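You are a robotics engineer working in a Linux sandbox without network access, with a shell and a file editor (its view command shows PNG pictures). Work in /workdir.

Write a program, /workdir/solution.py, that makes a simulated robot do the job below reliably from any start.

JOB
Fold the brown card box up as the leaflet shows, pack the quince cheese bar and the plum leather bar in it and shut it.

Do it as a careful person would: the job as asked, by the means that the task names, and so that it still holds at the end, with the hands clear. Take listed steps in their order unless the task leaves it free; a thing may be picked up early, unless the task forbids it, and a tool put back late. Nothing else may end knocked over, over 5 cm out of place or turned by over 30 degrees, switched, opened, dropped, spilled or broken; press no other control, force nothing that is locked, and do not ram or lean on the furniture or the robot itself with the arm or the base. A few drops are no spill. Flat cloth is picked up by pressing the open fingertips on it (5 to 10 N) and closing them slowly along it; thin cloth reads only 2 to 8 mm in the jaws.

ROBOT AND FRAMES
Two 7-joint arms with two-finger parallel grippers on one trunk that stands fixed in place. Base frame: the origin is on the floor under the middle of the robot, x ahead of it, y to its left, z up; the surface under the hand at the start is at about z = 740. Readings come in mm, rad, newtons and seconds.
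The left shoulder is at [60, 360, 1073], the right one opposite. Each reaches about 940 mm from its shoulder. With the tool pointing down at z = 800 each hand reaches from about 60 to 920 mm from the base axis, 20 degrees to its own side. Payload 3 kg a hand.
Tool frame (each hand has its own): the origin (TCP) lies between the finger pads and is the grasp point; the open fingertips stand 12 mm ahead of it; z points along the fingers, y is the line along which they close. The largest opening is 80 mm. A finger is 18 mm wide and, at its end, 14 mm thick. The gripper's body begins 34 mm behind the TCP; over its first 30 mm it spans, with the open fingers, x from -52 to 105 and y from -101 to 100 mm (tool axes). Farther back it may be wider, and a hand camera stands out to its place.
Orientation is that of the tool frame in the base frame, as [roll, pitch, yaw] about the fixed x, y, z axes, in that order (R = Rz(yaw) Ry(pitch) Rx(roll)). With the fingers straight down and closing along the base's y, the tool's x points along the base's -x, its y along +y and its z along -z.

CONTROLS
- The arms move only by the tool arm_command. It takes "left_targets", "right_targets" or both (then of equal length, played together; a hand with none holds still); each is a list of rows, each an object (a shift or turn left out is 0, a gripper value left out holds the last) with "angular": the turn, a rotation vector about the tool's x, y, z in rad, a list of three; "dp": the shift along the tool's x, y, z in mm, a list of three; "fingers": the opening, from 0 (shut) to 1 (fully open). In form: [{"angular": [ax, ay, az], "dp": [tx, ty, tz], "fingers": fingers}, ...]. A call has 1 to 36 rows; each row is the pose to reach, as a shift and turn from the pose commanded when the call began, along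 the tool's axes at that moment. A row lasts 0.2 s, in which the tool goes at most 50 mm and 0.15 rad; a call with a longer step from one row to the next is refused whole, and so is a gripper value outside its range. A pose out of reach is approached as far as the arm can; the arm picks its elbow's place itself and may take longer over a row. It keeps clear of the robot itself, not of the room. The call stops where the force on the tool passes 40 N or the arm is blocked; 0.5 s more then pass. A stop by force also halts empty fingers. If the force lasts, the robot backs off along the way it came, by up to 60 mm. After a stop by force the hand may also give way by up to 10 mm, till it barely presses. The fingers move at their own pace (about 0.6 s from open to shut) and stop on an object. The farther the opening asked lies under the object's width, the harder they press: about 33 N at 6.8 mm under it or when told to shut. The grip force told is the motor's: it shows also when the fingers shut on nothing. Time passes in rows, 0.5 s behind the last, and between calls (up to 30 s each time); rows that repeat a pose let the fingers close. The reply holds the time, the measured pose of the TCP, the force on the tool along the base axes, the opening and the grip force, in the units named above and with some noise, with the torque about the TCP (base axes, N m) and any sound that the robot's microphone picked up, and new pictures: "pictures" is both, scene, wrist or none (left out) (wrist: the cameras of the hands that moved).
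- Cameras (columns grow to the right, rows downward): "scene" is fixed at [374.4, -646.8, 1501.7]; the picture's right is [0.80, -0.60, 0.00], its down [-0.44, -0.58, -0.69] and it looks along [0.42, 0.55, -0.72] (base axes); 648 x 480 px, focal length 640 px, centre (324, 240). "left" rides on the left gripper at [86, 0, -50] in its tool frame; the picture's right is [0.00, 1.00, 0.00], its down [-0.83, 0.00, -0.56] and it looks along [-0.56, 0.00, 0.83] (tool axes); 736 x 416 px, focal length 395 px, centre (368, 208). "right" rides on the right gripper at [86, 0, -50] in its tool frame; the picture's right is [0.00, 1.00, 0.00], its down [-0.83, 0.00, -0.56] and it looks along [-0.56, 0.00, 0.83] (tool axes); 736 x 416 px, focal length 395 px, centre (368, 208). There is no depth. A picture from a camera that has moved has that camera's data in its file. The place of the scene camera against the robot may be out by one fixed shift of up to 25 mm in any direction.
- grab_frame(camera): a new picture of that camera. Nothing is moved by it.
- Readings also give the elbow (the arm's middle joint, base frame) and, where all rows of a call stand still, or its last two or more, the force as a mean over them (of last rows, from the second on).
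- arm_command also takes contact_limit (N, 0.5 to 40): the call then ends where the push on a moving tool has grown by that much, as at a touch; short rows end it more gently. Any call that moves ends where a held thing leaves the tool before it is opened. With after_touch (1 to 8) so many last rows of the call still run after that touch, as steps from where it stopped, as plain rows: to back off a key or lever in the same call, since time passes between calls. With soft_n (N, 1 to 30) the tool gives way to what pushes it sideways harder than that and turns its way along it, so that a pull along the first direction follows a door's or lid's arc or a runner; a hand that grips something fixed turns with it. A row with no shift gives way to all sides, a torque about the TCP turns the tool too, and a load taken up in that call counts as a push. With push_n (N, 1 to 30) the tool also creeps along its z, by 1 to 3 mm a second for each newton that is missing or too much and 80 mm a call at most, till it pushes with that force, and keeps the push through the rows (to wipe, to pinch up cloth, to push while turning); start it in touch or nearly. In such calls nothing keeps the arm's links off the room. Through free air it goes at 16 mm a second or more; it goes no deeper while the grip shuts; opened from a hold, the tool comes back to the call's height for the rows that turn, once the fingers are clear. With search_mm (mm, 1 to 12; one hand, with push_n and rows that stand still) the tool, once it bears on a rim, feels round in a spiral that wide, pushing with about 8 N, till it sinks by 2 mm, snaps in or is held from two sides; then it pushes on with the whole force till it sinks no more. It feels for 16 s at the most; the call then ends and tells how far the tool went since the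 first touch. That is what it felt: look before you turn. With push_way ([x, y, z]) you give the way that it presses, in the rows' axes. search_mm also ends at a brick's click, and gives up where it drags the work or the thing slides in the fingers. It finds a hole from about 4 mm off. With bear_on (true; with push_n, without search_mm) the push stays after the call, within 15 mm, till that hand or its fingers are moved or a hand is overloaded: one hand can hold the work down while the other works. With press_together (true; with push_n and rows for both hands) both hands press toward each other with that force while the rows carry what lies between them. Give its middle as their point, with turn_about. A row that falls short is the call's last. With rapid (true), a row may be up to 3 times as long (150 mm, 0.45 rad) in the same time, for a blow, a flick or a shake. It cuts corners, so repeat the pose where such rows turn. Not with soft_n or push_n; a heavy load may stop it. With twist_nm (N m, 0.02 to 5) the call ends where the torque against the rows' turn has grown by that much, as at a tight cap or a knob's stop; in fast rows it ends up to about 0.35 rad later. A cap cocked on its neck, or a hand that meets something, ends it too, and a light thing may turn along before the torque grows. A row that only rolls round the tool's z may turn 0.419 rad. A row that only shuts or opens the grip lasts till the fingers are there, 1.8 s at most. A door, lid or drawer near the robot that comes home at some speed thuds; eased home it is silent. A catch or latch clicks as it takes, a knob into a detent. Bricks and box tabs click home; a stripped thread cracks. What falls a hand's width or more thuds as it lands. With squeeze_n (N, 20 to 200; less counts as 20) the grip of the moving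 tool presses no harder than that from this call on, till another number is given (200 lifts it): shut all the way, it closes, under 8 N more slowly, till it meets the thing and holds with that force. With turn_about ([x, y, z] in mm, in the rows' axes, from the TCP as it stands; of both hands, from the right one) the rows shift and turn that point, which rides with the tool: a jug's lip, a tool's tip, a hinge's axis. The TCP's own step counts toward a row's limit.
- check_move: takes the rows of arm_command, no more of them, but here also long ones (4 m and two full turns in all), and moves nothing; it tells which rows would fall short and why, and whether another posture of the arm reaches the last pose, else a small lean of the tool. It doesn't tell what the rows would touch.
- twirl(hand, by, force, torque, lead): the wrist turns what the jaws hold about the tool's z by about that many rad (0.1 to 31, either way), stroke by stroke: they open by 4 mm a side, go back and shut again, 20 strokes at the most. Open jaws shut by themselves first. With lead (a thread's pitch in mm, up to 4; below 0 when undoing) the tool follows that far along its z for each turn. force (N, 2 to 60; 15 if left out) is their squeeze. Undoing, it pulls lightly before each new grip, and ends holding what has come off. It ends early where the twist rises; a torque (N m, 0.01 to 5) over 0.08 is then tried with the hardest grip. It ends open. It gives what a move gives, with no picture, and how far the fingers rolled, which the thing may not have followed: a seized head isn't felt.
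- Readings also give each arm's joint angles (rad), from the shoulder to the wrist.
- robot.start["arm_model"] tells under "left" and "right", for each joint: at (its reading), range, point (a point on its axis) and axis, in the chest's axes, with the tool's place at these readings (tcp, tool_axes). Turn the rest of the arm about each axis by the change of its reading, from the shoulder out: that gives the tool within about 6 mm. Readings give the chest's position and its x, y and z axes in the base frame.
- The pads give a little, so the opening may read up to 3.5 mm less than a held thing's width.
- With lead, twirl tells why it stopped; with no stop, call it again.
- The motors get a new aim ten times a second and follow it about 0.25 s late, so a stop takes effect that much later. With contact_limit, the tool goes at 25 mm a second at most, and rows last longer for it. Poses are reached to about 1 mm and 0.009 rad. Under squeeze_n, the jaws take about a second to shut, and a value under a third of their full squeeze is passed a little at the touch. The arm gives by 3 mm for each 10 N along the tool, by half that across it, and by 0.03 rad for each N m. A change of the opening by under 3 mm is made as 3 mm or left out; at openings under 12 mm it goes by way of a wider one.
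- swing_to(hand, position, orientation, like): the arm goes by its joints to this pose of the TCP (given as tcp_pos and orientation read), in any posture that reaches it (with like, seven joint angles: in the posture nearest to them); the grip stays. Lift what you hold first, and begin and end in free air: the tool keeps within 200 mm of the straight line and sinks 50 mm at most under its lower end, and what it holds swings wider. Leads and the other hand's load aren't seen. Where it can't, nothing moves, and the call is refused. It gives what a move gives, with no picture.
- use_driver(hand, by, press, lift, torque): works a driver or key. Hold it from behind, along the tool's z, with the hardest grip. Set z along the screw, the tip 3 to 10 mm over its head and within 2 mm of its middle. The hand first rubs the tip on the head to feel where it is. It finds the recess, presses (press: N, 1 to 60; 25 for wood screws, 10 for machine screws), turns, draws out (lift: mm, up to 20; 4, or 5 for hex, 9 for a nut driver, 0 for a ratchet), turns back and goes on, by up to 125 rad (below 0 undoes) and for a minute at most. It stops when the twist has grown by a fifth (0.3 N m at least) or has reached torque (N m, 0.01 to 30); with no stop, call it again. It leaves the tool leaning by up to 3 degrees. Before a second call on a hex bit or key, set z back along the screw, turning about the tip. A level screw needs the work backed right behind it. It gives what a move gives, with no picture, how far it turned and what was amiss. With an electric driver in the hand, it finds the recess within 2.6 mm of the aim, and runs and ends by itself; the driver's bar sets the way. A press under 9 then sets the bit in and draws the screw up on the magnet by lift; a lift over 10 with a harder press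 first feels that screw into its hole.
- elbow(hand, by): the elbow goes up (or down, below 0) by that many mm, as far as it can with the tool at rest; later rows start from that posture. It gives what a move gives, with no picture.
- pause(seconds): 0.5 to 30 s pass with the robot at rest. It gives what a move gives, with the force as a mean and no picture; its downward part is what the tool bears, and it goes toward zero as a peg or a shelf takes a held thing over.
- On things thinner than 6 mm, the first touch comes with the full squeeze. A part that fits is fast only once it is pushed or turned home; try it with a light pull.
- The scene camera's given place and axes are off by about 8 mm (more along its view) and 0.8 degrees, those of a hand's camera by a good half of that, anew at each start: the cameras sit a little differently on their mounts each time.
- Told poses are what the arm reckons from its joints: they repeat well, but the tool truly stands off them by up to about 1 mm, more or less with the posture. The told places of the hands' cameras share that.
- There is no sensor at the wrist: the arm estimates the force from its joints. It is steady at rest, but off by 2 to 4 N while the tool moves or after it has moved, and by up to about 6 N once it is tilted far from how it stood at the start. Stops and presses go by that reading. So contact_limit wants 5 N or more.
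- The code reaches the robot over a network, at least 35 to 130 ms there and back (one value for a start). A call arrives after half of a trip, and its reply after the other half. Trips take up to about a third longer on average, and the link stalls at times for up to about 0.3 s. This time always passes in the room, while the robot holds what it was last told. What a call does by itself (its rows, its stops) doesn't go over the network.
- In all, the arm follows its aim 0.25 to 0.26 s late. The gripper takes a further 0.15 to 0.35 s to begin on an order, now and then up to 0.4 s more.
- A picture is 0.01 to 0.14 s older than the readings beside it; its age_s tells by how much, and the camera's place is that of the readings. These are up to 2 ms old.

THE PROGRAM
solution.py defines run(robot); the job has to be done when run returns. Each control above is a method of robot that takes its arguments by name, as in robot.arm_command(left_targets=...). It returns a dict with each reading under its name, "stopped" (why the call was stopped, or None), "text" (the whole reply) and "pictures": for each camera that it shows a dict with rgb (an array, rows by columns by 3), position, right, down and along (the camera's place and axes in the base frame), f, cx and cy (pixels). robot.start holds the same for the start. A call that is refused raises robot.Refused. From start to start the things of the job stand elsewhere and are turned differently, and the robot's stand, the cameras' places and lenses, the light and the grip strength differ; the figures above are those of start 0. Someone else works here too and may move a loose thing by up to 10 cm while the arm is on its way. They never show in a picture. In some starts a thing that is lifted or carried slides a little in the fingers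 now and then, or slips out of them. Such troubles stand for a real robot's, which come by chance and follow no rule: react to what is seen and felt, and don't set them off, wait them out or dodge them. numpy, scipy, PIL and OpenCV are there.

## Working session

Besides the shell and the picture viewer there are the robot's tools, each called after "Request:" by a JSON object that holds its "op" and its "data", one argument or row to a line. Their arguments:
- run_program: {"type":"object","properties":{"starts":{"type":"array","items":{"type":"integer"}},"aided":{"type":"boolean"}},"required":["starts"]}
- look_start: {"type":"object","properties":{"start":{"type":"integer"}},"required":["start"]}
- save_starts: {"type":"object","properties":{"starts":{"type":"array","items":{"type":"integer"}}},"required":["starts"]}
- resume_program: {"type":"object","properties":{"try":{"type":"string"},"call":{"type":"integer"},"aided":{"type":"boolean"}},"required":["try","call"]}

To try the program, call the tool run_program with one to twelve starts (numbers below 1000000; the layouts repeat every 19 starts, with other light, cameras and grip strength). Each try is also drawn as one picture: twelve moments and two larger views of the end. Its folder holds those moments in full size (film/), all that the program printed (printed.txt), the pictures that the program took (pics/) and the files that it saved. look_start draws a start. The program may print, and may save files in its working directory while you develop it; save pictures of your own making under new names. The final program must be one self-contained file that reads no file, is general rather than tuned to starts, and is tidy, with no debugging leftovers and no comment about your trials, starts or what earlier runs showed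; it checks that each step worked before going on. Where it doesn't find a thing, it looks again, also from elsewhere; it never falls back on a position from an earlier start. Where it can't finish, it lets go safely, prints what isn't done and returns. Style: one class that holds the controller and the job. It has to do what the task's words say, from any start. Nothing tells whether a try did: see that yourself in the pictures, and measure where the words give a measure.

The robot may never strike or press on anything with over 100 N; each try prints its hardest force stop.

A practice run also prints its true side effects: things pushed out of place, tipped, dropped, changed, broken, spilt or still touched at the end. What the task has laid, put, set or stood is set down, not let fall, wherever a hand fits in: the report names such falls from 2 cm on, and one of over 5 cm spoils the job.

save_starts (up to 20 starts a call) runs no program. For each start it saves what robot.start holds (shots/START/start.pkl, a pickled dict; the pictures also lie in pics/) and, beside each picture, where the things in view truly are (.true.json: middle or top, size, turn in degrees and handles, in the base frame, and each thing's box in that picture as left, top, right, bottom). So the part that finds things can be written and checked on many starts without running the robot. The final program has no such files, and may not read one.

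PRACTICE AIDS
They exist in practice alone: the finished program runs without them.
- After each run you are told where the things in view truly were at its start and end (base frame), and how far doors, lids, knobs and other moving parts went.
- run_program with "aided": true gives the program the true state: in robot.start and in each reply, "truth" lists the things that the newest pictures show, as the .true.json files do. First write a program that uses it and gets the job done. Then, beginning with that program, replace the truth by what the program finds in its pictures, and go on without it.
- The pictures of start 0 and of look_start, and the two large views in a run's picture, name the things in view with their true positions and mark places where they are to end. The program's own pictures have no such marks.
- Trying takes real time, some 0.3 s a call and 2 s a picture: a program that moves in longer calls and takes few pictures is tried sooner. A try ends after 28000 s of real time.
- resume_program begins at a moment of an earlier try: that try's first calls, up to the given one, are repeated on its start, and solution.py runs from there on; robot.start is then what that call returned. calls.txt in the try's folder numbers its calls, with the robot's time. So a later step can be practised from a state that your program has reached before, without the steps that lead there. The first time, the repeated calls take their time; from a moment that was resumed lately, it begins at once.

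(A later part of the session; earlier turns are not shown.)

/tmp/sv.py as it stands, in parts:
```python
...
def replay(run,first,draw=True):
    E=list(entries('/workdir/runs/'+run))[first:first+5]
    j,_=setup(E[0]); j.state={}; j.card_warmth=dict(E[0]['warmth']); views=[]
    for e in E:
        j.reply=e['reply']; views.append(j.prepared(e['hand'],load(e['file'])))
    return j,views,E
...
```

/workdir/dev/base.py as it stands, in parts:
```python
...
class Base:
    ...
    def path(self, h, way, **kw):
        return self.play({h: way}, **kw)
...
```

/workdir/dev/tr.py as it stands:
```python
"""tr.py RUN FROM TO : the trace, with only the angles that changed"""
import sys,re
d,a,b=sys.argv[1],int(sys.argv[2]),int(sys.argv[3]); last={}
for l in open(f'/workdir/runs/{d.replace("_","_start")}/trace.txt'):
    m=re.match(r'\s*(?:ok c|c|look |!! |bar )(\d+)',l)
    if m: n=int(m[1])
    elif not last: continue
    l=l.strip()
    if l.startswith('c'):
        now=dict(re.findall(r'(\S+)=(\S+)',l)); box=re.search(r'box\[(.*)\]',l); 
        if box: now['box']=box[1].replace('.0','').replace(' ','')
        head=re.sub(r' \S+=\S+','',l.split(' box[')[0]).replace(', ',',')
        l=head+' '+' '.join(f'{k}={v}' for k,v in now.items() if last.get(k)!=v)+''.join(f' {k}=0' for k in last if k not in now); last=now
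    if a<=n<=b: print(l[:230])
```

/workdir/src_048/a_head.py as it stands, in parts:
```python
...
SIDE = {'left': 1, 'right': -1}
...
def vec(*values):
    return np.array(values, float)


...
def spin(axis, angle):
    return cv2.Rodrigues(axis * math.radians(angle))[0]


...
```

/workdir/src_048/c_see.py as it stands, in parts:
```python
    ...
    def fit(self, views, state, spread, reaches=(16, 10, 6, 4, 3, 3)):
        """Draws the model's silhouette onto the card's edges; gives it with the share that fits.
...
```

```bash
cd /workdir && cat > /tmp/sv3.py <<'EOF'
import sys; sys.path.insert(0,'/tmp')
from sv import *
np.set_printoptions(precision=2,suppress=True,linewidth=200)
class J2(BoxPacker):
    def camera(self, view, state=None):
        st=state or self.state
        p,R=super().camera(view,state)
        return p+vec(*[st.get((view['hand'],'b',k),0) for k in range(3)]),R
    def project(self, view, points, state=None, depth=False):
        st=state or self.state
        position, turn = self.camera(view, state)
        local = (points - position) @ turn
        u=local[..., :2] / np.maximum(local[..., 2:], 20)
        u=u*(1+.01*st.get((view['hand'],'k'),0)*(u*u).sum(-1,keepdims=True))
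        pixels = view['f']*(1+.01*st.get((view['hand'],'f'),0)) * u + (view['cx'] - .5, view['cy'] - .5)
        return (pixels, local[..., 2]) if depth else pixels
for run,first in (('048_start406',0),('048_start192',0),('048_start316',0),('048_start276',0)):
    j,views,E=replay(run,first); j.__class__=J2
    t=E[-1]['truth']; print(run)
    base={'x': 20, 'y': 20, 'yaw': 5}
    m=lambda a,b:{(hand, k): a if k < 3 else b for hand in SIDE for k in range(6)}
    for name,spread in (('loose',base|m(12,1.5)),('f',base|m(4,.5)|{(h,'f'):2 for h in SIDE}),('k',base|m(4,.5)|{(h,'k'):3 for h in SIDE}),('b',base|m(4,.5)|{(h,'b',k):3 for h in SIDE for k in range(3)})):
        j.state={k:t[k] for k in ('x','y','yaw')}
        state = j.fit(views, j.state, spread, (24, 20, 16, 16,10, 6))[0]
        j.state = j.fit(views, state, spread, (10,8, 6, 4, 3, 3))[0]
        print('  ',name,vec(*[j.fit([v], j.state, {'x': 1e-3}, (3,))[1] for v in views]),vec(*[j.state[k]-t.get(k,0) for k in spread]).round(1))
EOF
python3 /tmp/sv3.py
```

```text
048_start406
   loose [0.97 0.96 0.57 0.98 0.6 ] [-3.6  2.4 -0.2 -2.9  1.4  3.6  0.2 -0.2  0.3  3.9 -4.  -2.6 -0.4 -0.8 -0.4]
   f [0.97 0.96 0.58 0.97 0.6 ] [-3.6  2.3 -0.2 -2.9  1.   1.8  0.1 -0.2  0.4  4.2 -3.6 -1.4 -0.4 -0.8 -0.4  0.5 -0.3]
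   k [0.98 0.96 0.55 0.97 0.62] [-3.6  2.4 -0.2 -1.6  1.2  3.2  0.1 -0.3  0.4  4.4 -3.9 -3.4 -0.4 -0.8 -0.3  0.6  0.7]
   b [0.96 0.96 0.64 0.98 0.95] [-2.1  2.   0.6 -3.   3.1  3.8  0.2  0.3 -0.3 -0.5 -3.5 -2.4 -0.4 -0.2 -0.9 -2.2  0.5 -0.8  2.3 -0.5 -0.1]
048_start192
   loose [0.96 0.93 0.95 1.   0.62] [ 1.8 -1.1 -0.4  1.5  5.6  7.4  0.2 -0.1  0.1 -1.9 -1.7 14.2 -0.4  0.4 -0. ]
   f [0.96 0.97 0.95 0.99 0.61] [ 1.8 -1.  -0.4  0.8  4.7  3.7  0.  -0.1  0.1 -2.1 -0.8 17.5 -0.2  0.5 -0.1  0.9 -0.9]
   k [0.96 0.93 0.95 1.   0.67] [ 1.8 -1.2 -0.3  0.6  6.5  8.4  0.3 -0.   0.1 -2.3 -1.9 14.4 -0.4  0.5 -0.1 -1.8 -0.3]
   b [0.93 0.97 0.95 1.   1.  ] [ 0.5 -0.1 -0.8  0.5  4.4  5.8  0.1 -0.4  0.4  0.4  2.  10.9 -0.3  0.2  0.3  1.7 -0.6 -1.3 -1.7  0.6 -4.6]
048_start316
   loose [0.98 0.94 0.96 0.98 0.63] [ 1.3 -1.5  0.2  2.9  0.2  2.4 -0.  -0.5  0.6  8.3 -0.6 -7.7 -0.6  0.2  0.5]
   f [0.98 0.94 0.96 0.98 0.64] [ 1.2 -1.2  0.2  2.3 -0.4  0.8 -0.1 -0.4  0.5  7.7  0.4 -4.1 -0.5  0.3  0.5  0.4 -0.9]
   k [0.98 0.93 0.97 0.99 0.7 ] [ 1.1 -1.4  0.3  0.5  0.3  3.7  0.  -0.2  0.5  7.3 -0.5 -7.9 -0.6  0.4  0.5 -1.6  0.3]
   b [0.98 0.93 0.97 0.98 0.94] [ 0.2  0.   0.4 -1.  -2.2  0.4 -0.1 -0.2  0.4  7.  -1.8 -5.9 -0.6  0.4  0.4  0.7 -1.6 -0.9 -0.8  1.6  2.2]
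048_start276
   loose [0.95 0.93 0.97 0.96 0.98] [ 1.4 -1.7  0.4 -0.2  4.2 -6.4  0.5  0.3 -0.6 -7.3 -1.  -2.6 -0.   0.4 -0.7]
   f [0.95 0.94 0.97 0.97 0.98] [ 1.3 -1.7  0.4 -0.1  3.7 -7.7  0.5  0.3 -0.5 -6.7 -0.2  1.   0.1  0.3 -0.7  0.4 -0.9]
   k [0.95 0.92 0.97 0.97 0.98] [ 1.4 -1.8  0.4 -0.3  4.2 -6.2  0.5  0.3 -0.5 -7.2 -1.  -2.8 -0.   0.4 -0.7 -0.1  0.2]
   b [0.97 0.9  0.97 0.97 0.98] [ 0.9 -2.1 -0.2  1.5  2.6 -3.8  0.5 -0.  -0.1 -3.8 -1.8 -2.3 -0.1 -0.  -0.3  1.1  0.1  2.6 -1.1 -0.   0.4]
```

```bash
cd /workdir && cat > /tmp/sv3.py <<'EOF'
import sys; sys.path.insert(0,'/tmp')
from sv import *
np.set_printoptions(precision=2,suppress=True,linewidth=200)
class J2(BoxPacker):
    def camera(self, view, state=None):
        st=state or self.state
        p,R=super().camera(view,state)
        T=spin(vec(*[st.get((view['hand'],'r',k),0) for k in range(3)]),1)
        return p+vec(*[st.get((view['hand'],'b',k),0) for k in range(3)]),T@R
for run,first in (('048_start406',0),('048_start406',10),('048_start192',0),('048_start316',0),('048_start276',0)):
    j,views,E=replay(run,first); j.__class__=J2
    t=E[-1]['truth']; print(run)
    base={'x': 20, 'y': 20, 'yaw': 5}
    m=lambda a,b:{(hand, k): a if k < 3 else b for hand in SIDE for k in range(6)}
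    r=lambda a,n=2:{(h,'r',k):a for h in SIDE for k in range(n)}
    b=lambda a:{(h,'b',k):a for h in SIDE for k in range(3)}
    for name,spread in (('r',base|m(4,.5)|r(.3)),('r3',base|m(4,.5)|r(.3,3)),('rb',base|m(4,.5)|r(.3)|b(.7))):
        j.state={k:t[k] for k in ('x','y','yaw')}
        state = j.fit(views, j.state, spread, (24, 20, 16, 16,10, 6))[0]
        j.state = j.fit(views, state, spread, (10,8, 6, 4, 3, 3))[0]
        print('  ',name,vec(*[j.fit([v], j.state, {'x': 1e-3}, (3,))[1] for v in views]),vec(*[j.state[k]-t.get(k,0) for k in spread]).round(1))
EOF
python3 /tmp/sv3.py
```

```text
048_start406
   r [0.96 0.97 0.93 0.98 0.95] [-1.1  0.3  0.1 -2.   3.1  4.8  0.2  0.   0.2  0.5 -1.1 -1.4  0.  -0.3 -0.5 -0.1 -0.  -0.3 -0.4]
   r3 [0.96 0.97 0.93 0.98 0.95] [-1.   0.3  0.1 -2.   3.1  4.8  0.2  0.   0.1  0.5 -1.1 -1.4  0.  -0.3 -0.4 -0.1 -0.  -0.  -0.3 -0.4  0.1]
   rb [0.96 0.97 0.95 0.98 0.95] [-0.8  0.6  0.3 -2.5  2.9  4.5  0.2  0.2 -0.  -0.7 -0.9 -1.3  0.  -0.2 -0.6 -0.  -0.  -0.4 -0.4 -0.5 -0.5 -0.1  0.5  0.5  0. ]
048_start406
   r [0.98 0.98 0.95 0.98 0.95] [-1.   0.6  0.6 -3.3  3.1  4.4  0.3  0.3 -0.3 -0.7 -0.7 -1.2  0.1 -0.2 -1.  -0.2  0.2 -0.3 -0.5]
   r3 [0.98 0.98 0.95 0.98 0.95] [-1.   0.6  0.6 -3.4  3.1  4.4  0.3  0.3 -0.2 -0.8 -0.6 -1.2  0.1 -0.3 -0.8 -0.2  0.2  0.1 -0.3 -0.5  0.2]
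   rb [0.98 0.97 0.96 0.97 0.94] [-0.5  1.1  0.8 -3.9  2.7  4.2  0.2  0.4 -0.4 -1.4 -0.4 -1.1  0.1 -0.1 -1.1 -0.   0.  -0.3 -0.5 -0.8 -0.7 -0.1  0.8  0.7  0. ]
048_start192
   r [0.95 0.97 0.95 0.98 1.  ] [ 0.6 -0.4 -0.6 -0.6  4.2  7.5  0.2 -0.2  0.4  0.9 -0.8 14.6 -0.3  0.1  0.  -0.1 -0.2  0.1  0.2]
   r3 [0.95 0.97 0.95 0.98 1.  ] [ 0.6 -0.4 -0.6 -0.6  4.2  7.5  0.2 -0.1  0.3  0.9 -0.8 14.6 -0.3  0.1  0.1 -0.1 -0.2 -0.1  0.1  0.2  0. ]
   rb [0.95 0.97 0.95 1.   1.  ] [ 0.3 -0.  -0.7 -0.1  3.7  7.   0.1 -0.3  0.4  0.9 -0.5 14.3 -0.3  0.1  0.1 -0.  -0.1  0.1  0.2  0.4 -0.4 -0.1 -0.4  0.4 -0.4]
048_start316
   r [0.98 0.94 0.96 0.99 0.93] [ 1.7 -1.2  0.2 -2.  -2.1  3.6  0.1 -0.2  0.7  7.9 -0.7 -7.6 -0.6  0.3  0.5 -0.3 -0.4  0.  -0.1]
   r3 [0.98 0.94 0.96 0.99 0.93] [ 1.7 -1.2  0.2 -1.9 -2.1  3.6  0.1 -0.1  0.5  8.  -0.7 -7.6 -0.6  0.3  0.4 -0.3 -0.4 -0.2  0.  -0.1 -0.1]
   rb [0.98 0.94 0.97 1.   0.95] [ 1.6 -0.4  0.4 -2.  -2.7  2.6 -0.  -0.1  0.5  7.1 -0.7 -7.4 -0.6  0.4  0.4 -0.2 -0.4  0.  -0.1 -0.1 -0.9 -0.1  0.1  0.9  0.2]
048_start276
   r [0.96 0.94 0.95 0.97 0.99] [ 1.2 -1.   0.1  0.6  3.1 -6.2  0.4  0.1 -0.2 -5.1 -1.2 -2.7 -0.   0.2 -0.4  0.1 -0.1  0.1  0.1]
   r3 [0.96 0.94 0.95 0.97 0.99] [ 1.2 -1.   0.1  0.6  3.1 -6.2  0.4  0.1 -0.2 -5.3 -1.2 -2.7 -0.   0.1 -0.3  0.1 -0.1  0.1  0.1  0.1  0.1]
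   rb [0.96 0.94 0.96 0.97 0.98] [ 0.9 -1.  -0.1  1.1  2.8 -6.1  0.3  0.  -0.1 -4.4 -1.3 -2.7 -0.   0.1 -0.3  0.2 -0.1  0.1  0.1  0.4  0.   0.2 -0.4 -0.   0. ]
```

```bash
cd /workdir && for s in 213 256 358 398 236 296; do echo "== $s"; for n in $(grep -E '!! [0-9]+ stopped.*40 N' runs/048_start$s/loud.txt | awk '{print $2}'); do python3 dev/tr.py 048_$s $((n-2)) $((n+1)) | grep -v '^ok' | sed -E 's/ \(the readings.*//; s/: the force on.*//; s/ e[-+]+=\S+//g' | cut -c1-150; echo; done; done
```

```text
== 213
c40 t76 r[679,-279,762] o80.0 F[-2,1,0] q0.2/-0.3/0.6  
c41 t78 r[680,-280,755] o80.0 F[-7,-1,16] q0.2/-0.3/0.5  
!! 42 stopped in row 10 (right hand)
c42 t81 r[641,-217,755] o80.0 F[-1,1,1] q0.3/-0.4/0.5  box=663,-202,741,163
c43 t82 r[641,-217,815] o80.0 F[-2,2,0] q0.4/-0.4/0.6  box=663,-202,742,163

== 256
c50 t101 r[664,-302,760] o79.9 F[0,-1,-2] q0.2/-0.3/0.5  
c51 t103 r[664,-301,755] o79.9 F[-6,-1,16] q0.2/-0.3/0.5  box=678,-274,741,153
!! 52 stopped in row 8 (right hand)
c52 t105 r[644,-250,755] o79.9 F[0,0,0] q0.3/-0.4/0.5  box=661,-231,741,160
c53 t106 r[645,-250,814] o79.9 F[0,-1,-1] q0.3/-0.3/0.6  box=661,-231,742,160

== 358
c78 t143 r[492,-130,754] o2.9 F[0,2,-1] q-0.1/-2.3/1.1 s-=18.8 box=619,-136,742,177
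c79 t147 r[534,-132,779] o2.9 F[-3,2,10] q0.5/-0.3/0.7 s-=102.1 box=617,-136,741,177
!! 80 stopped in row 6 (right hand)
c80 t149 r[514,-131,778] o2.9 F[0,1,0] q-0.5/-1.2/-0.1 s-=69.0 box=619,-137,742,177
c81 t150 r[513,-132,778] o39.8 F[0,1,-1] q-0.5/-1.2/-0.1 s-=50.2 box=619,-138,742,177

c122 t252 r[482,-183,754] o2.9 F[1,3,-1] q0.2/-2.6/1.3 s+=18.9 box=609,-181,742,0
c123 t255 r[522,-182,779] o2.9 F[0,1,10] q0.5/-0.4/0.7 s-=88.1 s+=101.7 box=606,-181,741,0
!! 124 stopped in row 5 (right hand)
c124 t257 r[505,-183,779] o2.9 F[-1,1,2] q-0.3/-1.2/-0.1 s+=72.7 box=608,-183,742,0
c125 t259 r[505,-182,779] o39.8 F[-1,1,2] q-0.3/-1.2/-0.1 s+=50.1 box=610,-183,742,0

look 282 l t604 sh0.98 (83 -128 179.1) w+=50 err x-2.3 y-1.1 yaw-0.9 w+-0.1
c283 t607 l[527,106,767] o80.0 F[0,-1,-1] q0.0/0.1/0.6 back=3.5 box=605,-127,744,0
!! 284 stopped in row 9 (left hand)
c284 t609 l[539,105,768] o65.0 F[0,-2,1] q0.0/0.1/0.8 back=2.8 w+=58.4 box=609,-129,745,-2
c285 t610 l[555,105,826] o64.8 F[2,0,0] q0.0/0.1/0.9 back=5.0 w+=50.6 box=610,-129,741,-3

== 398
c53 t95 r[494,-130,753] o2.8 F[-1,3,0] q-0.2/-2.3/1.1 s-=18.7 box=617,-142,742,175
c54 t98 r[533,-134,775] o2.8 F[0,-2,1] q0.5/-0.3/0.7 s-=102.2
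!! 55 stopped in row 6 (right hand)
c55 t100 r[514,-133,774] o2.8 F[0,2,-1] q-0.5/-1.3/-0.0 s-=68.5 box=617,-143,742,175
c56 t101 r[514,-133,774] o39.8 F[0,1,-1] q-0.5/-1.3/-0.0 s-=50.8 box=618,-143,742,175

c191 t410 r[589,-187,828] o49.8 F[-1,-4,0] q0.1/0.7/0.5 s-=85.9 back=1.6 front=86.1 top=5.8 s+=85.7 inner=4.9 box=588,-60,744,0
c192 t413 r[589,-131,801] o44.2 F[-2,-7,7] q0.1/0.7/0.4 s-=86.4 front=90.7 top=70.6 s+=86.4 inner=12.4 box=589,-60,741,0 back=0
!! 193 stopped in row 6 (left hand)
c193 t415 r[589,-128,774] o33.6 F[1,-2,0] q-0.1/0.4/0.4 s-=90.5 front=90.5 top=97.4 s+=90.5 inner=41.2 box=589,-56,743,0
c194 t416 l[590,19,758] o19.8 F[-4,8,14] q0.4/0.1/0.3 front=90.4 inner=41.1 box=589,-57,743,0

look 297 r t633 sh0.85 (89 84 0.1) w-=50 err x0.9 y0.2 yaw0.1 w--0.3
c298 t636 r[532,-147,767] o79.4 F[0,-1,0] q0.0/0.1/0.6 back=3.7 w-=49.9 box=610,84,744,180
!! 299 stopped in row 5 (right hand)
c299 t637 r[534,-146,763] o74.6 F[0,-2,3] q0.0/0.1/0.6 back=2.9 w-=50.3 box=612,84,746,-180
c300 t638 r[543,-147,822] o75.0 F[0,-2,-1] q-0.0/0.1/0.7 back=3.6 w-=49.9 box=612,84,741,-180

== 236
look 92 r t192 sh0.89 (95 -179 -179.8) s+=79 err x0.0 y-0.7 yaw0.2 s+0.3
c93 t194 r[550,-178,768] o80.0 F[0,0,3] q-0.1/0.2/0.6 
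!! 94 stopped in row 19 (right hand)
c94 t198 r[579,-177,770] o33.4 F[1,1,7] q-0.1/0.2/1.1 s+=139.9 box=623,-177,741,0
c95 t199 r[606,-178,822] o38.9 F[1,0,2] q-0.1/0.2/1.2 s+=80.6 box=659,-175,742,5

c192 t398 r[590,-143,767] o13.3 F[2,1,2] q-0.1/0.1/0.4 front=89.6 top=75.8 inner=103.1
!! 193 heard: click, click
c193 t399 r[591,-142,758] o13.3 F[1,2,7] q-0.1/0.1/0.4 front=89.5 top=81.2 inner=97.9
!! 194 stopped in row 1 (left hand)
c194 t400 r[591,-143,758] o9.4 F[1,0,2] q-0.1/0.1/0.4 front=90.0 top=82.2 inner=98.3 box=591,-60,742,0
c195 t401 l[590,17,757] o20.6 F[3,-4,12] q0.3/0.4/0.3 front=89.9 box=591,-59,742,0

c283 t595 r[495,-147,752] o2.9 F[1,-2,2] q0.0/-2.5/1.2 back=4.1 w-=18.2 flap=46.5 box=609,83,748,180
c284 t599 r[528,-148,771] o2.9 F[2,0,3] q0.5/-0.4/0.7 back=3.9 w-=101.6 box=610,84,747,180
!! 285 stopped in row 6 (right hand)
c285 t601 r[509,-146,768] o2.9 F[1,1,1] q-0.6/-1.3/-0.2 back=2.9 w-=70.1 box=609,83,744,179
c286 t603 r[508,-145,766] o39.9 F[1,0,1] q-0.6/-1.3/-0.2 back=3.0 w-=49.8 box=607,84,741,179

== 296
look 295 r t639 sh0.86 (86 84 0.7) w-=81 err x-1.5 y-1.2 yaw0.7 w-0.4
c296 t642 r[549,-149,767] o80.0 F[-1,0,0] q0.0/0.1/0.6 back=3.8 box=609,85,744,-180
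!! 297 stopped in row 11 (right hand)
c297 t644 r[564,-149,770] o59.6 F[-1,1,1] q0.0/0.1/0.9 w-=87.7 back=2.9 box=612,89,745,-176
c298 t645 r[587,-149,826] o63.2 F[0,1,0] q0.0/0.1/1.1 w-=81.0 back=4.6 box=612,90,741,-175
```

```bash
cd /workdir && for s in 192 316; do echo "== $s"; n=$(grep -E '!! [0-9]+ stopped in row 4 .left.*40 N' runs/048_start$s/loud.txt | awk '{print $2}'); python3 dev/tr.py 048_$s $((n-5)) $((n+32)) | grep -v '^ok' | sed -E 's/ \(the readings.*//; s/: the force on.*//; s/ q[-0-9./]+//' | cut -c1-150; echo; done
```

```text
== 192
look 224 l t463 sh0.93 (65 -60 -179.6)  err x1.2 y-0.2 yaw0.4
c225 t465 l[588,17,766] o19.5 F[-2,-1,0] 
c226 t467 l[589,17,757] o19.9 F[-5,1,12] s-=85.9 e--=83.6 box=589,-60,741,0
look 227 r t467 sh0.99 (67 -60 -179.7)  err x2.0 y0.3 yaw0.3
c228 t471 r[592,-301,793] o49.9 F[-1,0,1] s-=86.0 e--=83.5
!! 229 stopped in row 4 (left hand)
c229 t472 r[592,-274,780] o49.9 F[-2,0,1] s-=87.5 e--=85.5 e-+=83.7 front=28.2 s+=88.6 e+-=83.9 box=590,-55,741,0
c230 t473 l[590,17,757] o19.9 F[-3,1,11] s-=87.6 s+=89.1 e+-=85.0 box=591,-56,741,0
c231 t474 r[592,-296,837] o49.9 F[-2,0,-1] s-=87.7
c232 t475 l[589,38,808] o19.5 F[0,0,-1] s-=86.4 e--=83.6 s+=88.8 e+-=83.5 box=590,-55,742,0
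c233 t479 l[599,421,999] o80.0 F[2,0,0] 
c234 t483 r[592,-190,970] o80.0 F[-1,-1,1] 
look 235 r t483 sh0.96 (69 -55 180.0) front=29 top=1 inner=-1 err x2.7 y-0.2 yaw-0.0 front0.8 top-0.4 inner-2.0
c236 t486 l[592,73,970] o80.0 F[0,0,1] 
look 237 l t486 sh0.93 (67 -56 -179.9)  err x1.3 y-1.0 yaw0.1
c238 t488 l[590,22,765] o19.9 F[1,1,0] 
c239 t490 l[591,22,757] o19.9 F[-3,1,11] s-=86.3 e--=83.5 front=28.1 box=591,-56,741,0
look 240 r t490 sh0.98 (69 -55 180.0)  err x1.8 y0.7 yaw-0.0
c241 t494 r[593,-295,793] o49.9 F[-1,-1,1] 
c242 t497 r[593,-185,828] o49.9 F[-1,-3,1] s-=86.0 e--=83.7 e-+=89.0 front=85.3 inner=4.9 top=5.8 s+=86.7 e++=89.1 e+-=83.4 box=591,-56,744,0
c243 t500 r[594,-127,801] o44.1 F[-2,-5,9] s-=86.8 e--=83.5 e-+=95.3 front=90.7 inner=11.8 top=71.0 s+=87.3 e++=93.8 e+-=83.6 box=592,-55,741,0
!! 244 stopped in row 6 (left hand)
c244 t501 r[594,-125,775] o33.9 F[-1,1,0] s-=90.6 e-+=92.2 front=90.5 inner=39.6 top=97.0 s+=90.6 e++=92.2 e+-=83.5 box=591,-51,742,0
!! 245 stopped in row 1 (right hand): the held thing left the tool; the commanded pose is now the measured one
c245 t502 l[593,23,757] o19.9 F[1,1,2] s-=90.5 e--=83.4 e-+=91.6 front=90.2 inner=38.5 top=96.7 e++=91.6 e+-=83.4 box=592,-52,741,0
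c246 t503 l[592,23,757] o19.9 F[0,2,10] e-+=90.8 front=90.1 inner=37.9 e++=90.8
!! 247 stopped in row 2 (right hand): the held thing left the tool; the commanded pose is now the measured one
c247 t504 r[594,-127,768] o33.1 F[-1,1,3] e-+=89.7 inner=46.5 top=97.5 e++=89.7 box=592,-54,741,0
c248 t505 l[592,23,757] o19.9 F[-2,3,10] e-+=89.6 front=90.0 e++=89.6
c249 t506 r[593,-127,766] o33.1 F[0,1,4] inner=48.7 top=97.8
c250 t507 r[593,-133,765] o23.0 F[-2,4,3] s-=89.8 e-+=89.5 front=88.7 inner=65.0 top=94.7 s+=90.5 box=592,-55,741,0
c251 t508 r[593,-135,766] o17.2 F[-2,-2,3] s-=88.6 e-+=89.8 front=90.3 inner=91.7 top=75.6 e++=89.8 box=592,-55,742,0
c252 t510 r[593,-139,766] o9.4 F[0,-1,3] s-=88.4 e-+=89.6 front=89.9 inner=108.6 top=71.6 s+=90.4 e++=89.6 box=592,-54,741,0
c253 t511 r[593,-139,766] o10.5 F[2,1,2] inner=109.4 top=70.7 s+=90.3
c254 t512 r[593,-139,766] o11.7 F[1,3,1] inner=110.5 top=69.6
c255 t512 r[593,-139,766] o10.1 F[0,2,0] s-=88.6 front=89.6 inner=102.4 top=77.9 box=592,-55,741,0
!! 256 heard: click, click
c256 t513 r[592,-139,766] o9.4 F[-2,-3,2] s-=88.9 e-+=89.8 front=90.2 inner=99.7 top=80.8 e++=89.8
!! 257 stopped in row 1 (right hand)
c257 t514 r[592,-138,758] o40.6 F[-1,1,1] e-+=89.6 front=89.4 inner=95.8 top=83.3 e++=89.6 box=592,-55,742,0
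c258 t515 l[593,22,757] o19.9 F[0,0,10] box=593,-55,741,0
c259 t516 r[592,-138,818] o40.6 F[0,-2,0] 
c260 t517 l[591,42,808] o19.9 F[1,-1,-1] box=592,-54,741,0
c261 t520 l[599,420,1000] o80.0 F[0,-1,1] 

== 316
look 213 l t482 sh0.94 (66 -60 -179.7)  err x0.3 y-1.7 yaw0.3
c214 t485 l[587,18,766] o19.9 F[-1,1,-1] 
c215 t486 l[587,18,757] o19.7 F[-4,3,8] e--=84.2 s-=86.4 box=587,-58,741,0
look 216 r t486 sh0.94 (67 -59 -179.8)  err x0.9 y-1.1 yaw0.2
c217 t491 r[588,-300,792] o49.6 F[1,-1,0] e--=84.1
!! 218 stopped in row 4 (left hand)
c218 t492 r[588,-270,781] o49.6 F[0,-2,0] e--=84.2 e-+=83.8 s-=86.9 e+-=83.9 front=28.6 e++=83.8 box=589,-57,741,0
c219 t493 l[588,18,757] o19.9 F[-2,3,10] e--=84.4 e+-=84.1 front=28.5 s+=87.3
c220 t494 r[588,-292,836] o49.6 F[1,-2,0] s-=87.0 s+=87.4
c221 t495 l[587,39,808] o19.9 F[0,1,-2] e--=84.2 e+-=84.0 front=28.4 s+=87.5 box=589,-57,742,0
c222 t499 l[600,420,999] o80.0 F[0,1,-1] 
c223 t503 r[589,-190,970] o79.6 F[0,-2,-1] 
look 224 r t503 sh0.90 (68 -58 -179.9) front=29 top=1 inner=-0 err x0.4 y-1.0 yaw0.1 front0.3 top-0.1 inner-1.7
c225 t507 l[588,70,970] o80.0 F[-1,1,-1] 
look 226 l t507 sh0.95 (68 -59 -179.8)  err x0.2 y-1.7 yaw0.2
c227 t509 l[589,19,766] o19.9 F[1,0,0] 
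c228 t511 l[589,18,757] o20.2 F[-4,1,8] e--=84.3 s-=87.1 e+-=84.1 s+=87.7 box=589,-57,741,0
look 229 r t511 sh0.95 (68 -58 -179.9)  err x0.3 y-1.2 yaw0.1
c230 t515 r[591,-299,793] o49.6 F[0,-3,1] e--=84.2 s-=87.2 e+-=84.2 s+=87.9
c231 t518 r[590,-187,828] o49.4 F[1,-5,0] inner=5.0 e-+=89.0 s-=87.1 top=5.9 e+-=84.6 front=84.5 e++=89.1 box=589,-57,742,0
c232 t521 r[590,-130,799] o42.8 F[0,-4,4] e--=84.1 inner=11.1 e-+=90.4 s-=88.6 top=74.8 e+-=84.0 front=90.5 s+=88.6 e++=90.2 box=590,-56,741,0
c233 t523 r[590,-128,767] o33.0 F[1,1,4] inner=48.7 e-+=89.9 s-=90.0 top=97.3 front=90.4 s+=90.0 e++=89.9
c234 t524 r[590,-134,767] o21.8 F[0,3,2] inner=68.1 e-+=89.5 s-=89.4 top=92.6 front=88.7 e++=89.5 box=590,-57,742,0
c235 t526 r[590,-138,767] o14.7 F[0,-4,4] inner=98.9 e-+=90.0 s-=88.9 top=71.7 front=90.5 s+=89.9 e++=90.0 box=589,-57,741,0
c236 t528 r[590,-140,767] o10.9 F[-2,-2,4] inner=106.2 e-+=89.6 s-=88.3 top=70.2 front=89.6 s+=89.8 e++=89.6 box=590,-57,741,0
c237 t528 r[590,-141,767] o10.7 F[3,1,0] inner=109.6 top=70.5 front=89.9
c238 t529 r[590,-141,767] o12.0 F[1,5,0] inner=110.0 top=70.1 box=589,-58,741,0
c239 t530 r[590,-142,766] o10.3 F[0,2,2] inner=104.3 s-=88.5 top=76.0 front=89.7
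!! 240 heard: click, click
c240 t531 r[590,-142,766] o9.4 F[1,1,0] inner=100.2 s-=88.7 top=80.2 front=89.6
c241 t532 r[590,-142,758] o40.3 F[1,0,0] inner=96.4 s-=88.8 top=82.7 front=89.4
c242 t533 r[589,-141,878] o40.3 F[-1,0,0] 
c243 t534 l[588,19,822] o19.9 F[0,0,-2] box=589,-58,742,0
c244 t538 l[601,420,999] o80.0 F[0,3,-1] 
c245 t542 r[590,-187,970] o80.0 F[2,-2,-1] 
look 246 r t542 sh0.94 (69 -58 -179.8) front=89 top=47 inner=26 err x0.7 y-0.2 yaw0.2 front-0.2 top-35.5 inner-70.7 BAD
c247 t545 r[600,-420,1000] o80.0 F[2,-1,0] 
c248 t547 l[589,186,970] o80.0 F[0,1,-1] 
look 249 l t547 sh0.95 (69 -58 -179.7) back=1 err x0.6 y0.0 yaw0.3 back1.0
c250 t551 l[591,-142,777] o39.9 F[0,0,-1] 
```

```bash
cd /workdir && for s in 192 213 236 256 276 296 316 338 358 378 398; do echo -n "$s: "; grep -E 'side stand|wing stand' runs/048_start$s/loud.txt | sed -E 's/ok (c[0-9]+).*\| /\1 /' | tr '\n' ';' | cut -c1-110 | tr '\n' ' '; grep -E 'inner=1[0-9]\.' runs/048_start$s/trace.txt | head -1 | grep -oE ' (s[-+]|e[-+]\+|top)=[0-9.]+| F\[[^]]*\]' | tr -d '\n'; echo -n ' | '; grep -E '!!.*(left the tool|40 N)' runs/048_start$s/loud.txt | awk '$2>170 && $2<262 {printf "%s r%s %s; ", $2,$6,$7}'; echo; done; grep -h BAD runs/048_start*/loud.txt | grep -v 'inner-[4-7]' | cut -c1-120 | head -30
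```

```text
192: c124 s-=86 e-+=-11 e--=-11;c152 s+=89 e++=-22 e+-=-22;c333 w+=93;c362 w-=93;  F[-2, -5, 9] s-=86.8 e-+=95.3 top=71.0 s+=87.3 e++=93.8 | 229 r4 (left; 244 r6 (left; 245 r1 (right; 247 r2 (right; 257 r1 (right; 
213: c78 s-=87 e-+=-12 e--=-12;c106 s+=88 e++=-16 e+-=-16;c270 w+=95;c299 w-=95;  F[-1, -2, 3] s-=87.5 e-+=94.9 s+=88.1 top=75.4 e++=92.2 | 185 r6 (right; 
236: c70 s-=88 e-+=-18 e--=-18;c112 s+=90 e++=-24 e+-=-24;c271 w+=94;c302 w-=94;  F[3, -1, 7] s-=87.6 e-+=94.9 top=76.2 s+=88.1 e++=92.8 | 194 r1 (left; 
256: c101 s-=87 e-+=-11 e--=-11;c129 s+=87 e++=-11 e+-=-11;c289 w+=94;c318 w-=92;  F[-1, -3, 4] s-=87.2 e-+=94.8 s+=87.0 top=72.8 e++=95.5 | 
276: c78 s-=89 e-+=-18 e--=-18;c106 s+=89 e++=-20 e+-=-20;c264 w+=92;c293 w-=94;  F[-2, -2, 5] top=75.5 s-=87.5 e-+=94.8 e++=91.8 s+=88.2 | 178 r6 (right; 
296: c89 s-=91 e-+=-26 e--=-26;c117 s+=87 e++=-11 e+-=-11;c272 w+=93;c306 w-=94;  F[0, -1, 0] s-=86.2 e-+=97.4 top=71.7 s+=86.2 e++=97.4 | 
316: c120 s-=87 e-+=-11 e--=-11;c148 s+=89 e++=-19 e+-=-19;c316 w+=93;c345 w-=94;  F[0, -4, 4] e-+=90.4 s-=88.6 top=74.8 s+=88.6 e++=90.2 | 218 r4 (left; 
338: c72 s-=86 e-+=-11 e--=-11;c100 s+=87 e++=-11 e+-=-11;c266 w+=93;c295 w-=94;  F[1, -4, 5] s-=87.0 e-+=95.9 top=73.5 s+=86.9 e++=96.3 | 
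358: c111 s-=89 e-+=-17 e--=-17;c141 s+=86 e++=-10 e+-=-10;c299 w+=94;c328 w-=92;  F[2, -1, 5] s-=87.1 e-+=94.4 top=71.2 s+=86.7 e++=95.7 | 
378: c83 s-=89 e-+=-19 e--=-19;c111 s+=87 e++=-11 e+-=-11;c268 w+=92;c297 w-=90;  F[4, -2, 6] s-=86.2 e-+=96.8 top=70.9 s+=86.2 e++=96.8 | 183 r6 (right; 
398: c86 s-=90 e-+=-24 e--=-24;c114 s+=88 e++=-17 e+-=-17;c280 w+=95;c314 w-=95;  F[-2, -7, 7] s-=86.4 e-+=96.1 top=70.6 s+=86.4 e++=96.2 | 193 r6 (left; 195 r2 (right; 
  look 422 r t850 sh0.98 (93 192 -0.3)  err x3.5 y0.8 yaw-0.3 BAD
  look 293 r t628 sh0.77 (86 87 1.4) w-=84 err x-4.2 y0.1 yaw1.4 w-1.2 BAD
  look 302 r t642 sh0.82 (87 85 -0.1) w-=96 err x-4.0 y-0.4 yaw0.9 w-1.4 BAD
  look 312 r t675 sh0.67 (83 79 1.0) w-=85 err x-8.7 y-0.7 yaw2.0 w-2.4 BAD
  look 318 r t693 sh0.71 (90 80 0.0) w-=93 err x-4.0 y-1.3 yaw1.0 w-1.4 BAD
  look 385 l t812 sh0.98 (94 194 -1.3) back=89 lid=95 flap=47 err x2.5 y-1.1 yaw-0.3 back1.1 lid1.3 flap-39.0 BAD
  look 51 r t103 sh0.91 (96 -141 5.5) s-=2 err x3.7 y-2.3 yaw0.5 s-1.7 BAD
  look 53 r t105 sh0.96 (96 -141 5.6) s-=2 err x3.6 y-1.7 yaw0.6 s-1.9 BAD
  look 65 r t130 sh0.89 (95 -135 -0.2) s-=48 err x3.8 y-1.4 yaw0.8 s--1.9 BAD
  look 66 r t130 sh0.89 (95 -135 -0.2) s-=48 err x3.9 y-1.4 yaw0.8 s--2.0 BAD
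  look 78 r t166 sh0.95 (109 -135 -0.5) s-=88 err x4.0 y-1.2 yaw0.5 s--0.3 BAD
  look 93 r t202 sh0.93 (91 -182 -178.9) s+=49 err x3.9 y-2.1 yaw1.1 s+-0.8 BAD
  look 94 r t202 sh0.94 (91 -182 -178.9) s+=49 err x4.0 y-2.2 yaw1.1 s+-0.7 BAD
  look 252 l t535 sh0.99 (94 -123 -178.6) w+=50 err x3.5 y0.6 yaw0.4 w+-0.6 BAD
  look 258 l t553 sh0.99 (98 -124 -178.6) w+=80 err x3.8 y0.3 yaw0.4 w+-0.1 BAD
  look 264 l t571 sh0.99 (100 -125 -178.9) w+=92 err x3.7 y0.2 yaw1.1 w+0.1 BAD
  look 289 r t620 sh0.74 (84 80 0.8) w-=82 err x-6.5 y-1.0 yaw0.8 w-1.6 BAD
  look 295 r t638 sh0.71 (87 80 0.5) w-=95 err x-5.5 y-1.1 yaw0.5 w-1.5 BAD
  look 373 l t770 sh0.97 (95 210 -1.9) back=89 lid=97 flap=47 err x2.3 y0.5 yaw-0.9 back0.1 lid6.7 flap-42.2 BAD
  look 309 r t673 sh0.74 (87 78 -0.0) w-=1 err x-4.3 y-2.9 yaw-0.0 w-0.4 BAD
  look 315 r t689 sh0.77 (84 80 0.4) w-=52 err x-4.0 y-1.7 yaw0.4 w-1.5 BAD
  look 316 r t689 sh0.77 (84 80 0.4) w-=52 err x-3.7 y-1.7 yaw0.4 w-1.3 BAD
  look 322 r t709 sh0.73 (84 80 1.4) w-=83 err x-7.5 y-2.4 yaw1.4 w-1.7 BAD
  look 328 r t728 sh0.73 (90 80 0.8) w-=94 err x-4.3 y-3.1 yaw0.8 w-1.6 BAD
  look 271 r t568 sh1.00 (94 -122 -179.5) w-=0 err x-1.1 y3.6 yaw0.5 w--0.6 BAD
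```

```bash
cd /workdir && python3 dev/tr.py 048_316 58 112 | grep -v '^ok' | sed -E 's/ e[-+]+=\S+//g' | cut -c1-170
```

```text
c58 t120 r[702,-167,762] o80.0 F[1,-2,-2] q0.1/-0.2/0.6  
c59 t121 r[703,-167,756] o80.0 F[-2,-2,17] q0.1/-0.2/0.6  box=702,-135,741,177
c60 t125 r[598,-169,756] o79.4 F[6,0,13] q0.1/-0.2/0.4  box=628,-135,741,176
c61 t126 r[594,-170,778] o80.0 F[0,-1,1] q0.1/-0.2/0.4  box=627,-136,742,176
c62 t128 r[569,-241,970] o80.0 F[0,0,1] q0.1/-0.0/0.8  
look 63 r t128 sh0.95 (107 -137 -3.6) s-=1 err x0.5 y-1.5 yaw0.4 s-1.2
c64 t130 r[625,-167,761] o80.0 F[1,0,1] q0.1/-0.2/0.5  
c65 t132 r[626,-167,756] o79.8 F[-4,-4,18] q0.1/-0.2/0.5  box=628,-135,741,176
c66 t134 r[608,-170,756] o79.4 F[6,0,14] q0.1/-0.2/0.4  box=614,-137,741,176
c67 t135 r[604,-170,778] o80.0 F[1,0,-1] q0.1/-0.1/0.5  box=612,-137,742,176
c68 t137 r[569,-241,970] o80.0 F[1,-1,0] q0.2/-0.0/0.8  
look 69 r t137 sh0.93 (92 -139 -4.3) s-=2 err x1.2 y-1.7 yaw-0.3 s-1.6
c70 t142 r[490,-128,754] o50.0 F[-1,0,2] q-0.9/0.4/-0.5  
c71 t143 r[490,-129,754] o2.9 F[-1,-1,1] q-0.9/0.4/-0.5 s-=18.4 box=615,-138,742,175
!! 72 right hand out of reach, approached as far as the arm can: row 2 (row 2: joint 6 at its end (1 is at the shoulder); short by 3.0 mm and 0.105 rad)
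c72 t145 r[492,-130,760] o2.9 F[0,0,0] q-1.0/-0.0/-0.6 s-=28.2 box=614,-138,742,175
c73 t146 r[492,-130,760] o39.9 F[2,-1,0] q-1.0/-0.0/-0.6 s-=9.0 box=613,-138,742,175
c74 t147 r[440,-126,790] o39.9 F[2,-1,0] q-1.0/-0.0/-0.5 s-=9.1 box=612,-138,742,175
c75 t151 r[577,-240,970] o79.8 F[0,1,2] q-2.2/-0.2/0.8 
!! 76 swing right
c76 t155 r[576,-240,970] o79.8 F[0,-2,2] q-0.0/-0.0/0.8 
look 77 r t155 sh0.88 (92 -140 -4.6) s-=13 err x1.3 y-1.8 yaw0.4 s-4.1
c78 t160 r[488,-130,754] o49.8 F[0,0,1] q-0.9/0.3/-0.5 
c79 t161 r[489,-130,754] o2.7 F[0,0,3] q-0.9/0.3/-0.5 s-=19.4 box=613,-139,742,175
!! 80 right hand out of reach, approached as far as the arm can: row 2 (row 2: joint 6 at its end (1 is at the shoulder); short by 2.0 mm and 0.105 rad)
c80 t162 r[492,-131,761] o2.7 F[-1,0,2] q-1.0/0.1/-0.6 s-=28.9 box=613,-140,743,175
c81 t164 r[492,-131,761] o39.9 F[0,-1,2] q-1.0/0.1/-0.6 s-=10.5 box=612,-140,742,175
c82 t165 r[441,-127,792] o39.9 F[0,-1,-2] q-1.0/0.1/-0.5 s-=10.6
c83 t168 r[577,-242,968] o79.8 F[-1,0,-3] q-2.2/-0.2/0.8 
!! 84 swing right
c84 t173 r[575,-241,970] o79.8 F[2,0,1] q-0.1/0.0/0.8 
look 85 r t173 sh0.90 (92 -142 -5.0) s-=15 err x0.8 y-2.2 yaw0.0 s-4.2
c86 t178 r[490,-131,753] o49.8 F[-2,-2,3] q-0.9/0.3/-0.5 
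c87 t180 r[490,-130,753] o2.7 F[-2,-2,3] q-0.9/0.3/-0.5 s-=19.3 box=612,-141,742,175
!! 88 right hand out of reach, approached as far as the arm can: row 2 (row 2: joint 6 at its end (1 is at the shoulder); short by 2.0 mm and 0.052 rad)
c88 t181 r[494,-132,763] o2.7 F[-1,1,1] q-1.0/0.1/-0.6 s-=31.8 box=613,-143,743,174
c89 t183 r[494,-132,762] o39.9 F[1,0,0] q-1.0/0.1/-0.6 s-=11.8 box=612,-143,742,174
c90 t184 r[444,-127,796] o39.9 F[1,-2,0] q-1.0/0.1/-0.5 box=605,-142,742,175
c91 t187 r[574,-243,970] o79.8 F[-2,-1,1] q-2.2/-0.1/0.8 
!! 92 swing right
c92 t192 r[574,-243,970] o79.8 F[0,0,0] q0.0/-0.0/0.8 
look 93 r t192 sh0.93 (85 -144 -5.3) s-=16 err x1.1 y-1.7 yaw-0.3 s-4.1
c94 t196 r[482,-132,754] o49.8 F[-3,0,3] q-0.9/0.3/-0.4 
c95 t198 r[483,-132,753] o2.7 F[2,-2,0] q-0.9/0.3/-0.4 s-=19.3 box=606,-143,742,174
!! 96 right hand out of reach, approached as far as the arm can: row 2 (row 2: joint 6 at its end (1 is at the shoulder); short by 2.0 mm and 0.07 rad)
c96 t199 r[486,-133,760] o2.7 F[-1,-2,0] q-1.0/0.1/-0.6 s-=30.4 box=606,-144,743,174
c97 t200 r[486,-133,760] o39.9 F[1,-1,0] q-1.0/0.1/-0.6 s-=12.4 box=606,-144,742,174
c98 t202 r[435,-129,793] o39.9 F[2,-1,1] q-1.0/0.1/-0.5 
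c99 t205 r[569,-245,969] o79.8 F[0,-3,0] q-2.2/-0.1/0.8 
!! 100 swing right
c100 t209 r[566,-244,970] o79.8 F[1,-2,0] q0.0/-0.0/0.8 
look 101 r t209 sh0.89 (86 -146 -5.7) s-=16 err x0.8 y-1.8 yaw0.3 s-3.8
c102 t214 r[485,-133,754] o49.8 F[-2,0,2] q-0.9/0.3/-0.4 
c103 t216 r[485,-134,754] o2.7 F[-3,0,0] q-0.9/0.3/-0.4 s-=19.1 box=607,-145,742,174
c104 t219 r[524,-137,775] o2.7 F[2,-2,2] q0.3/-0.1/0.6 s-=102.0 box=608,-145,742,174
c105 t223 r[488,-133,819] o60.1 F[1,-1,0] q-0.6/-0.6/-0.0 s-=52.1 box=607,-147,742,174
c106 t226 r[567,-247,969] o80.0 F[-1,0,0] q-0.7/0.1/0.8 
look 107 r t226 sh0.90 (87 -148 -5.8) s-=52 err x0.7 y-1.5 yaw0.2 s--0.1
look 108 r t226 sh0.90 (87 -149 -5.8) s-=52 err x0.7 y-1.5 yaw0.2 s--0.3
c109 t229 r[519,-140,768] o80.0 F[4,1,0] q-0.4/0.5/0.6 
c110 t233 r[554,-142,765] o25.2 F[-8,-2,20] q-0.3/0.5/1.1 s-=130.7 box=613,-146,741,174
c111 t240  s-=131.1
c112 t242 r[522,-139,825] o76.2 F[0,0,-2] q-0.4/0.4/0.7 s-=76.4 box=617,-147,742,174
```

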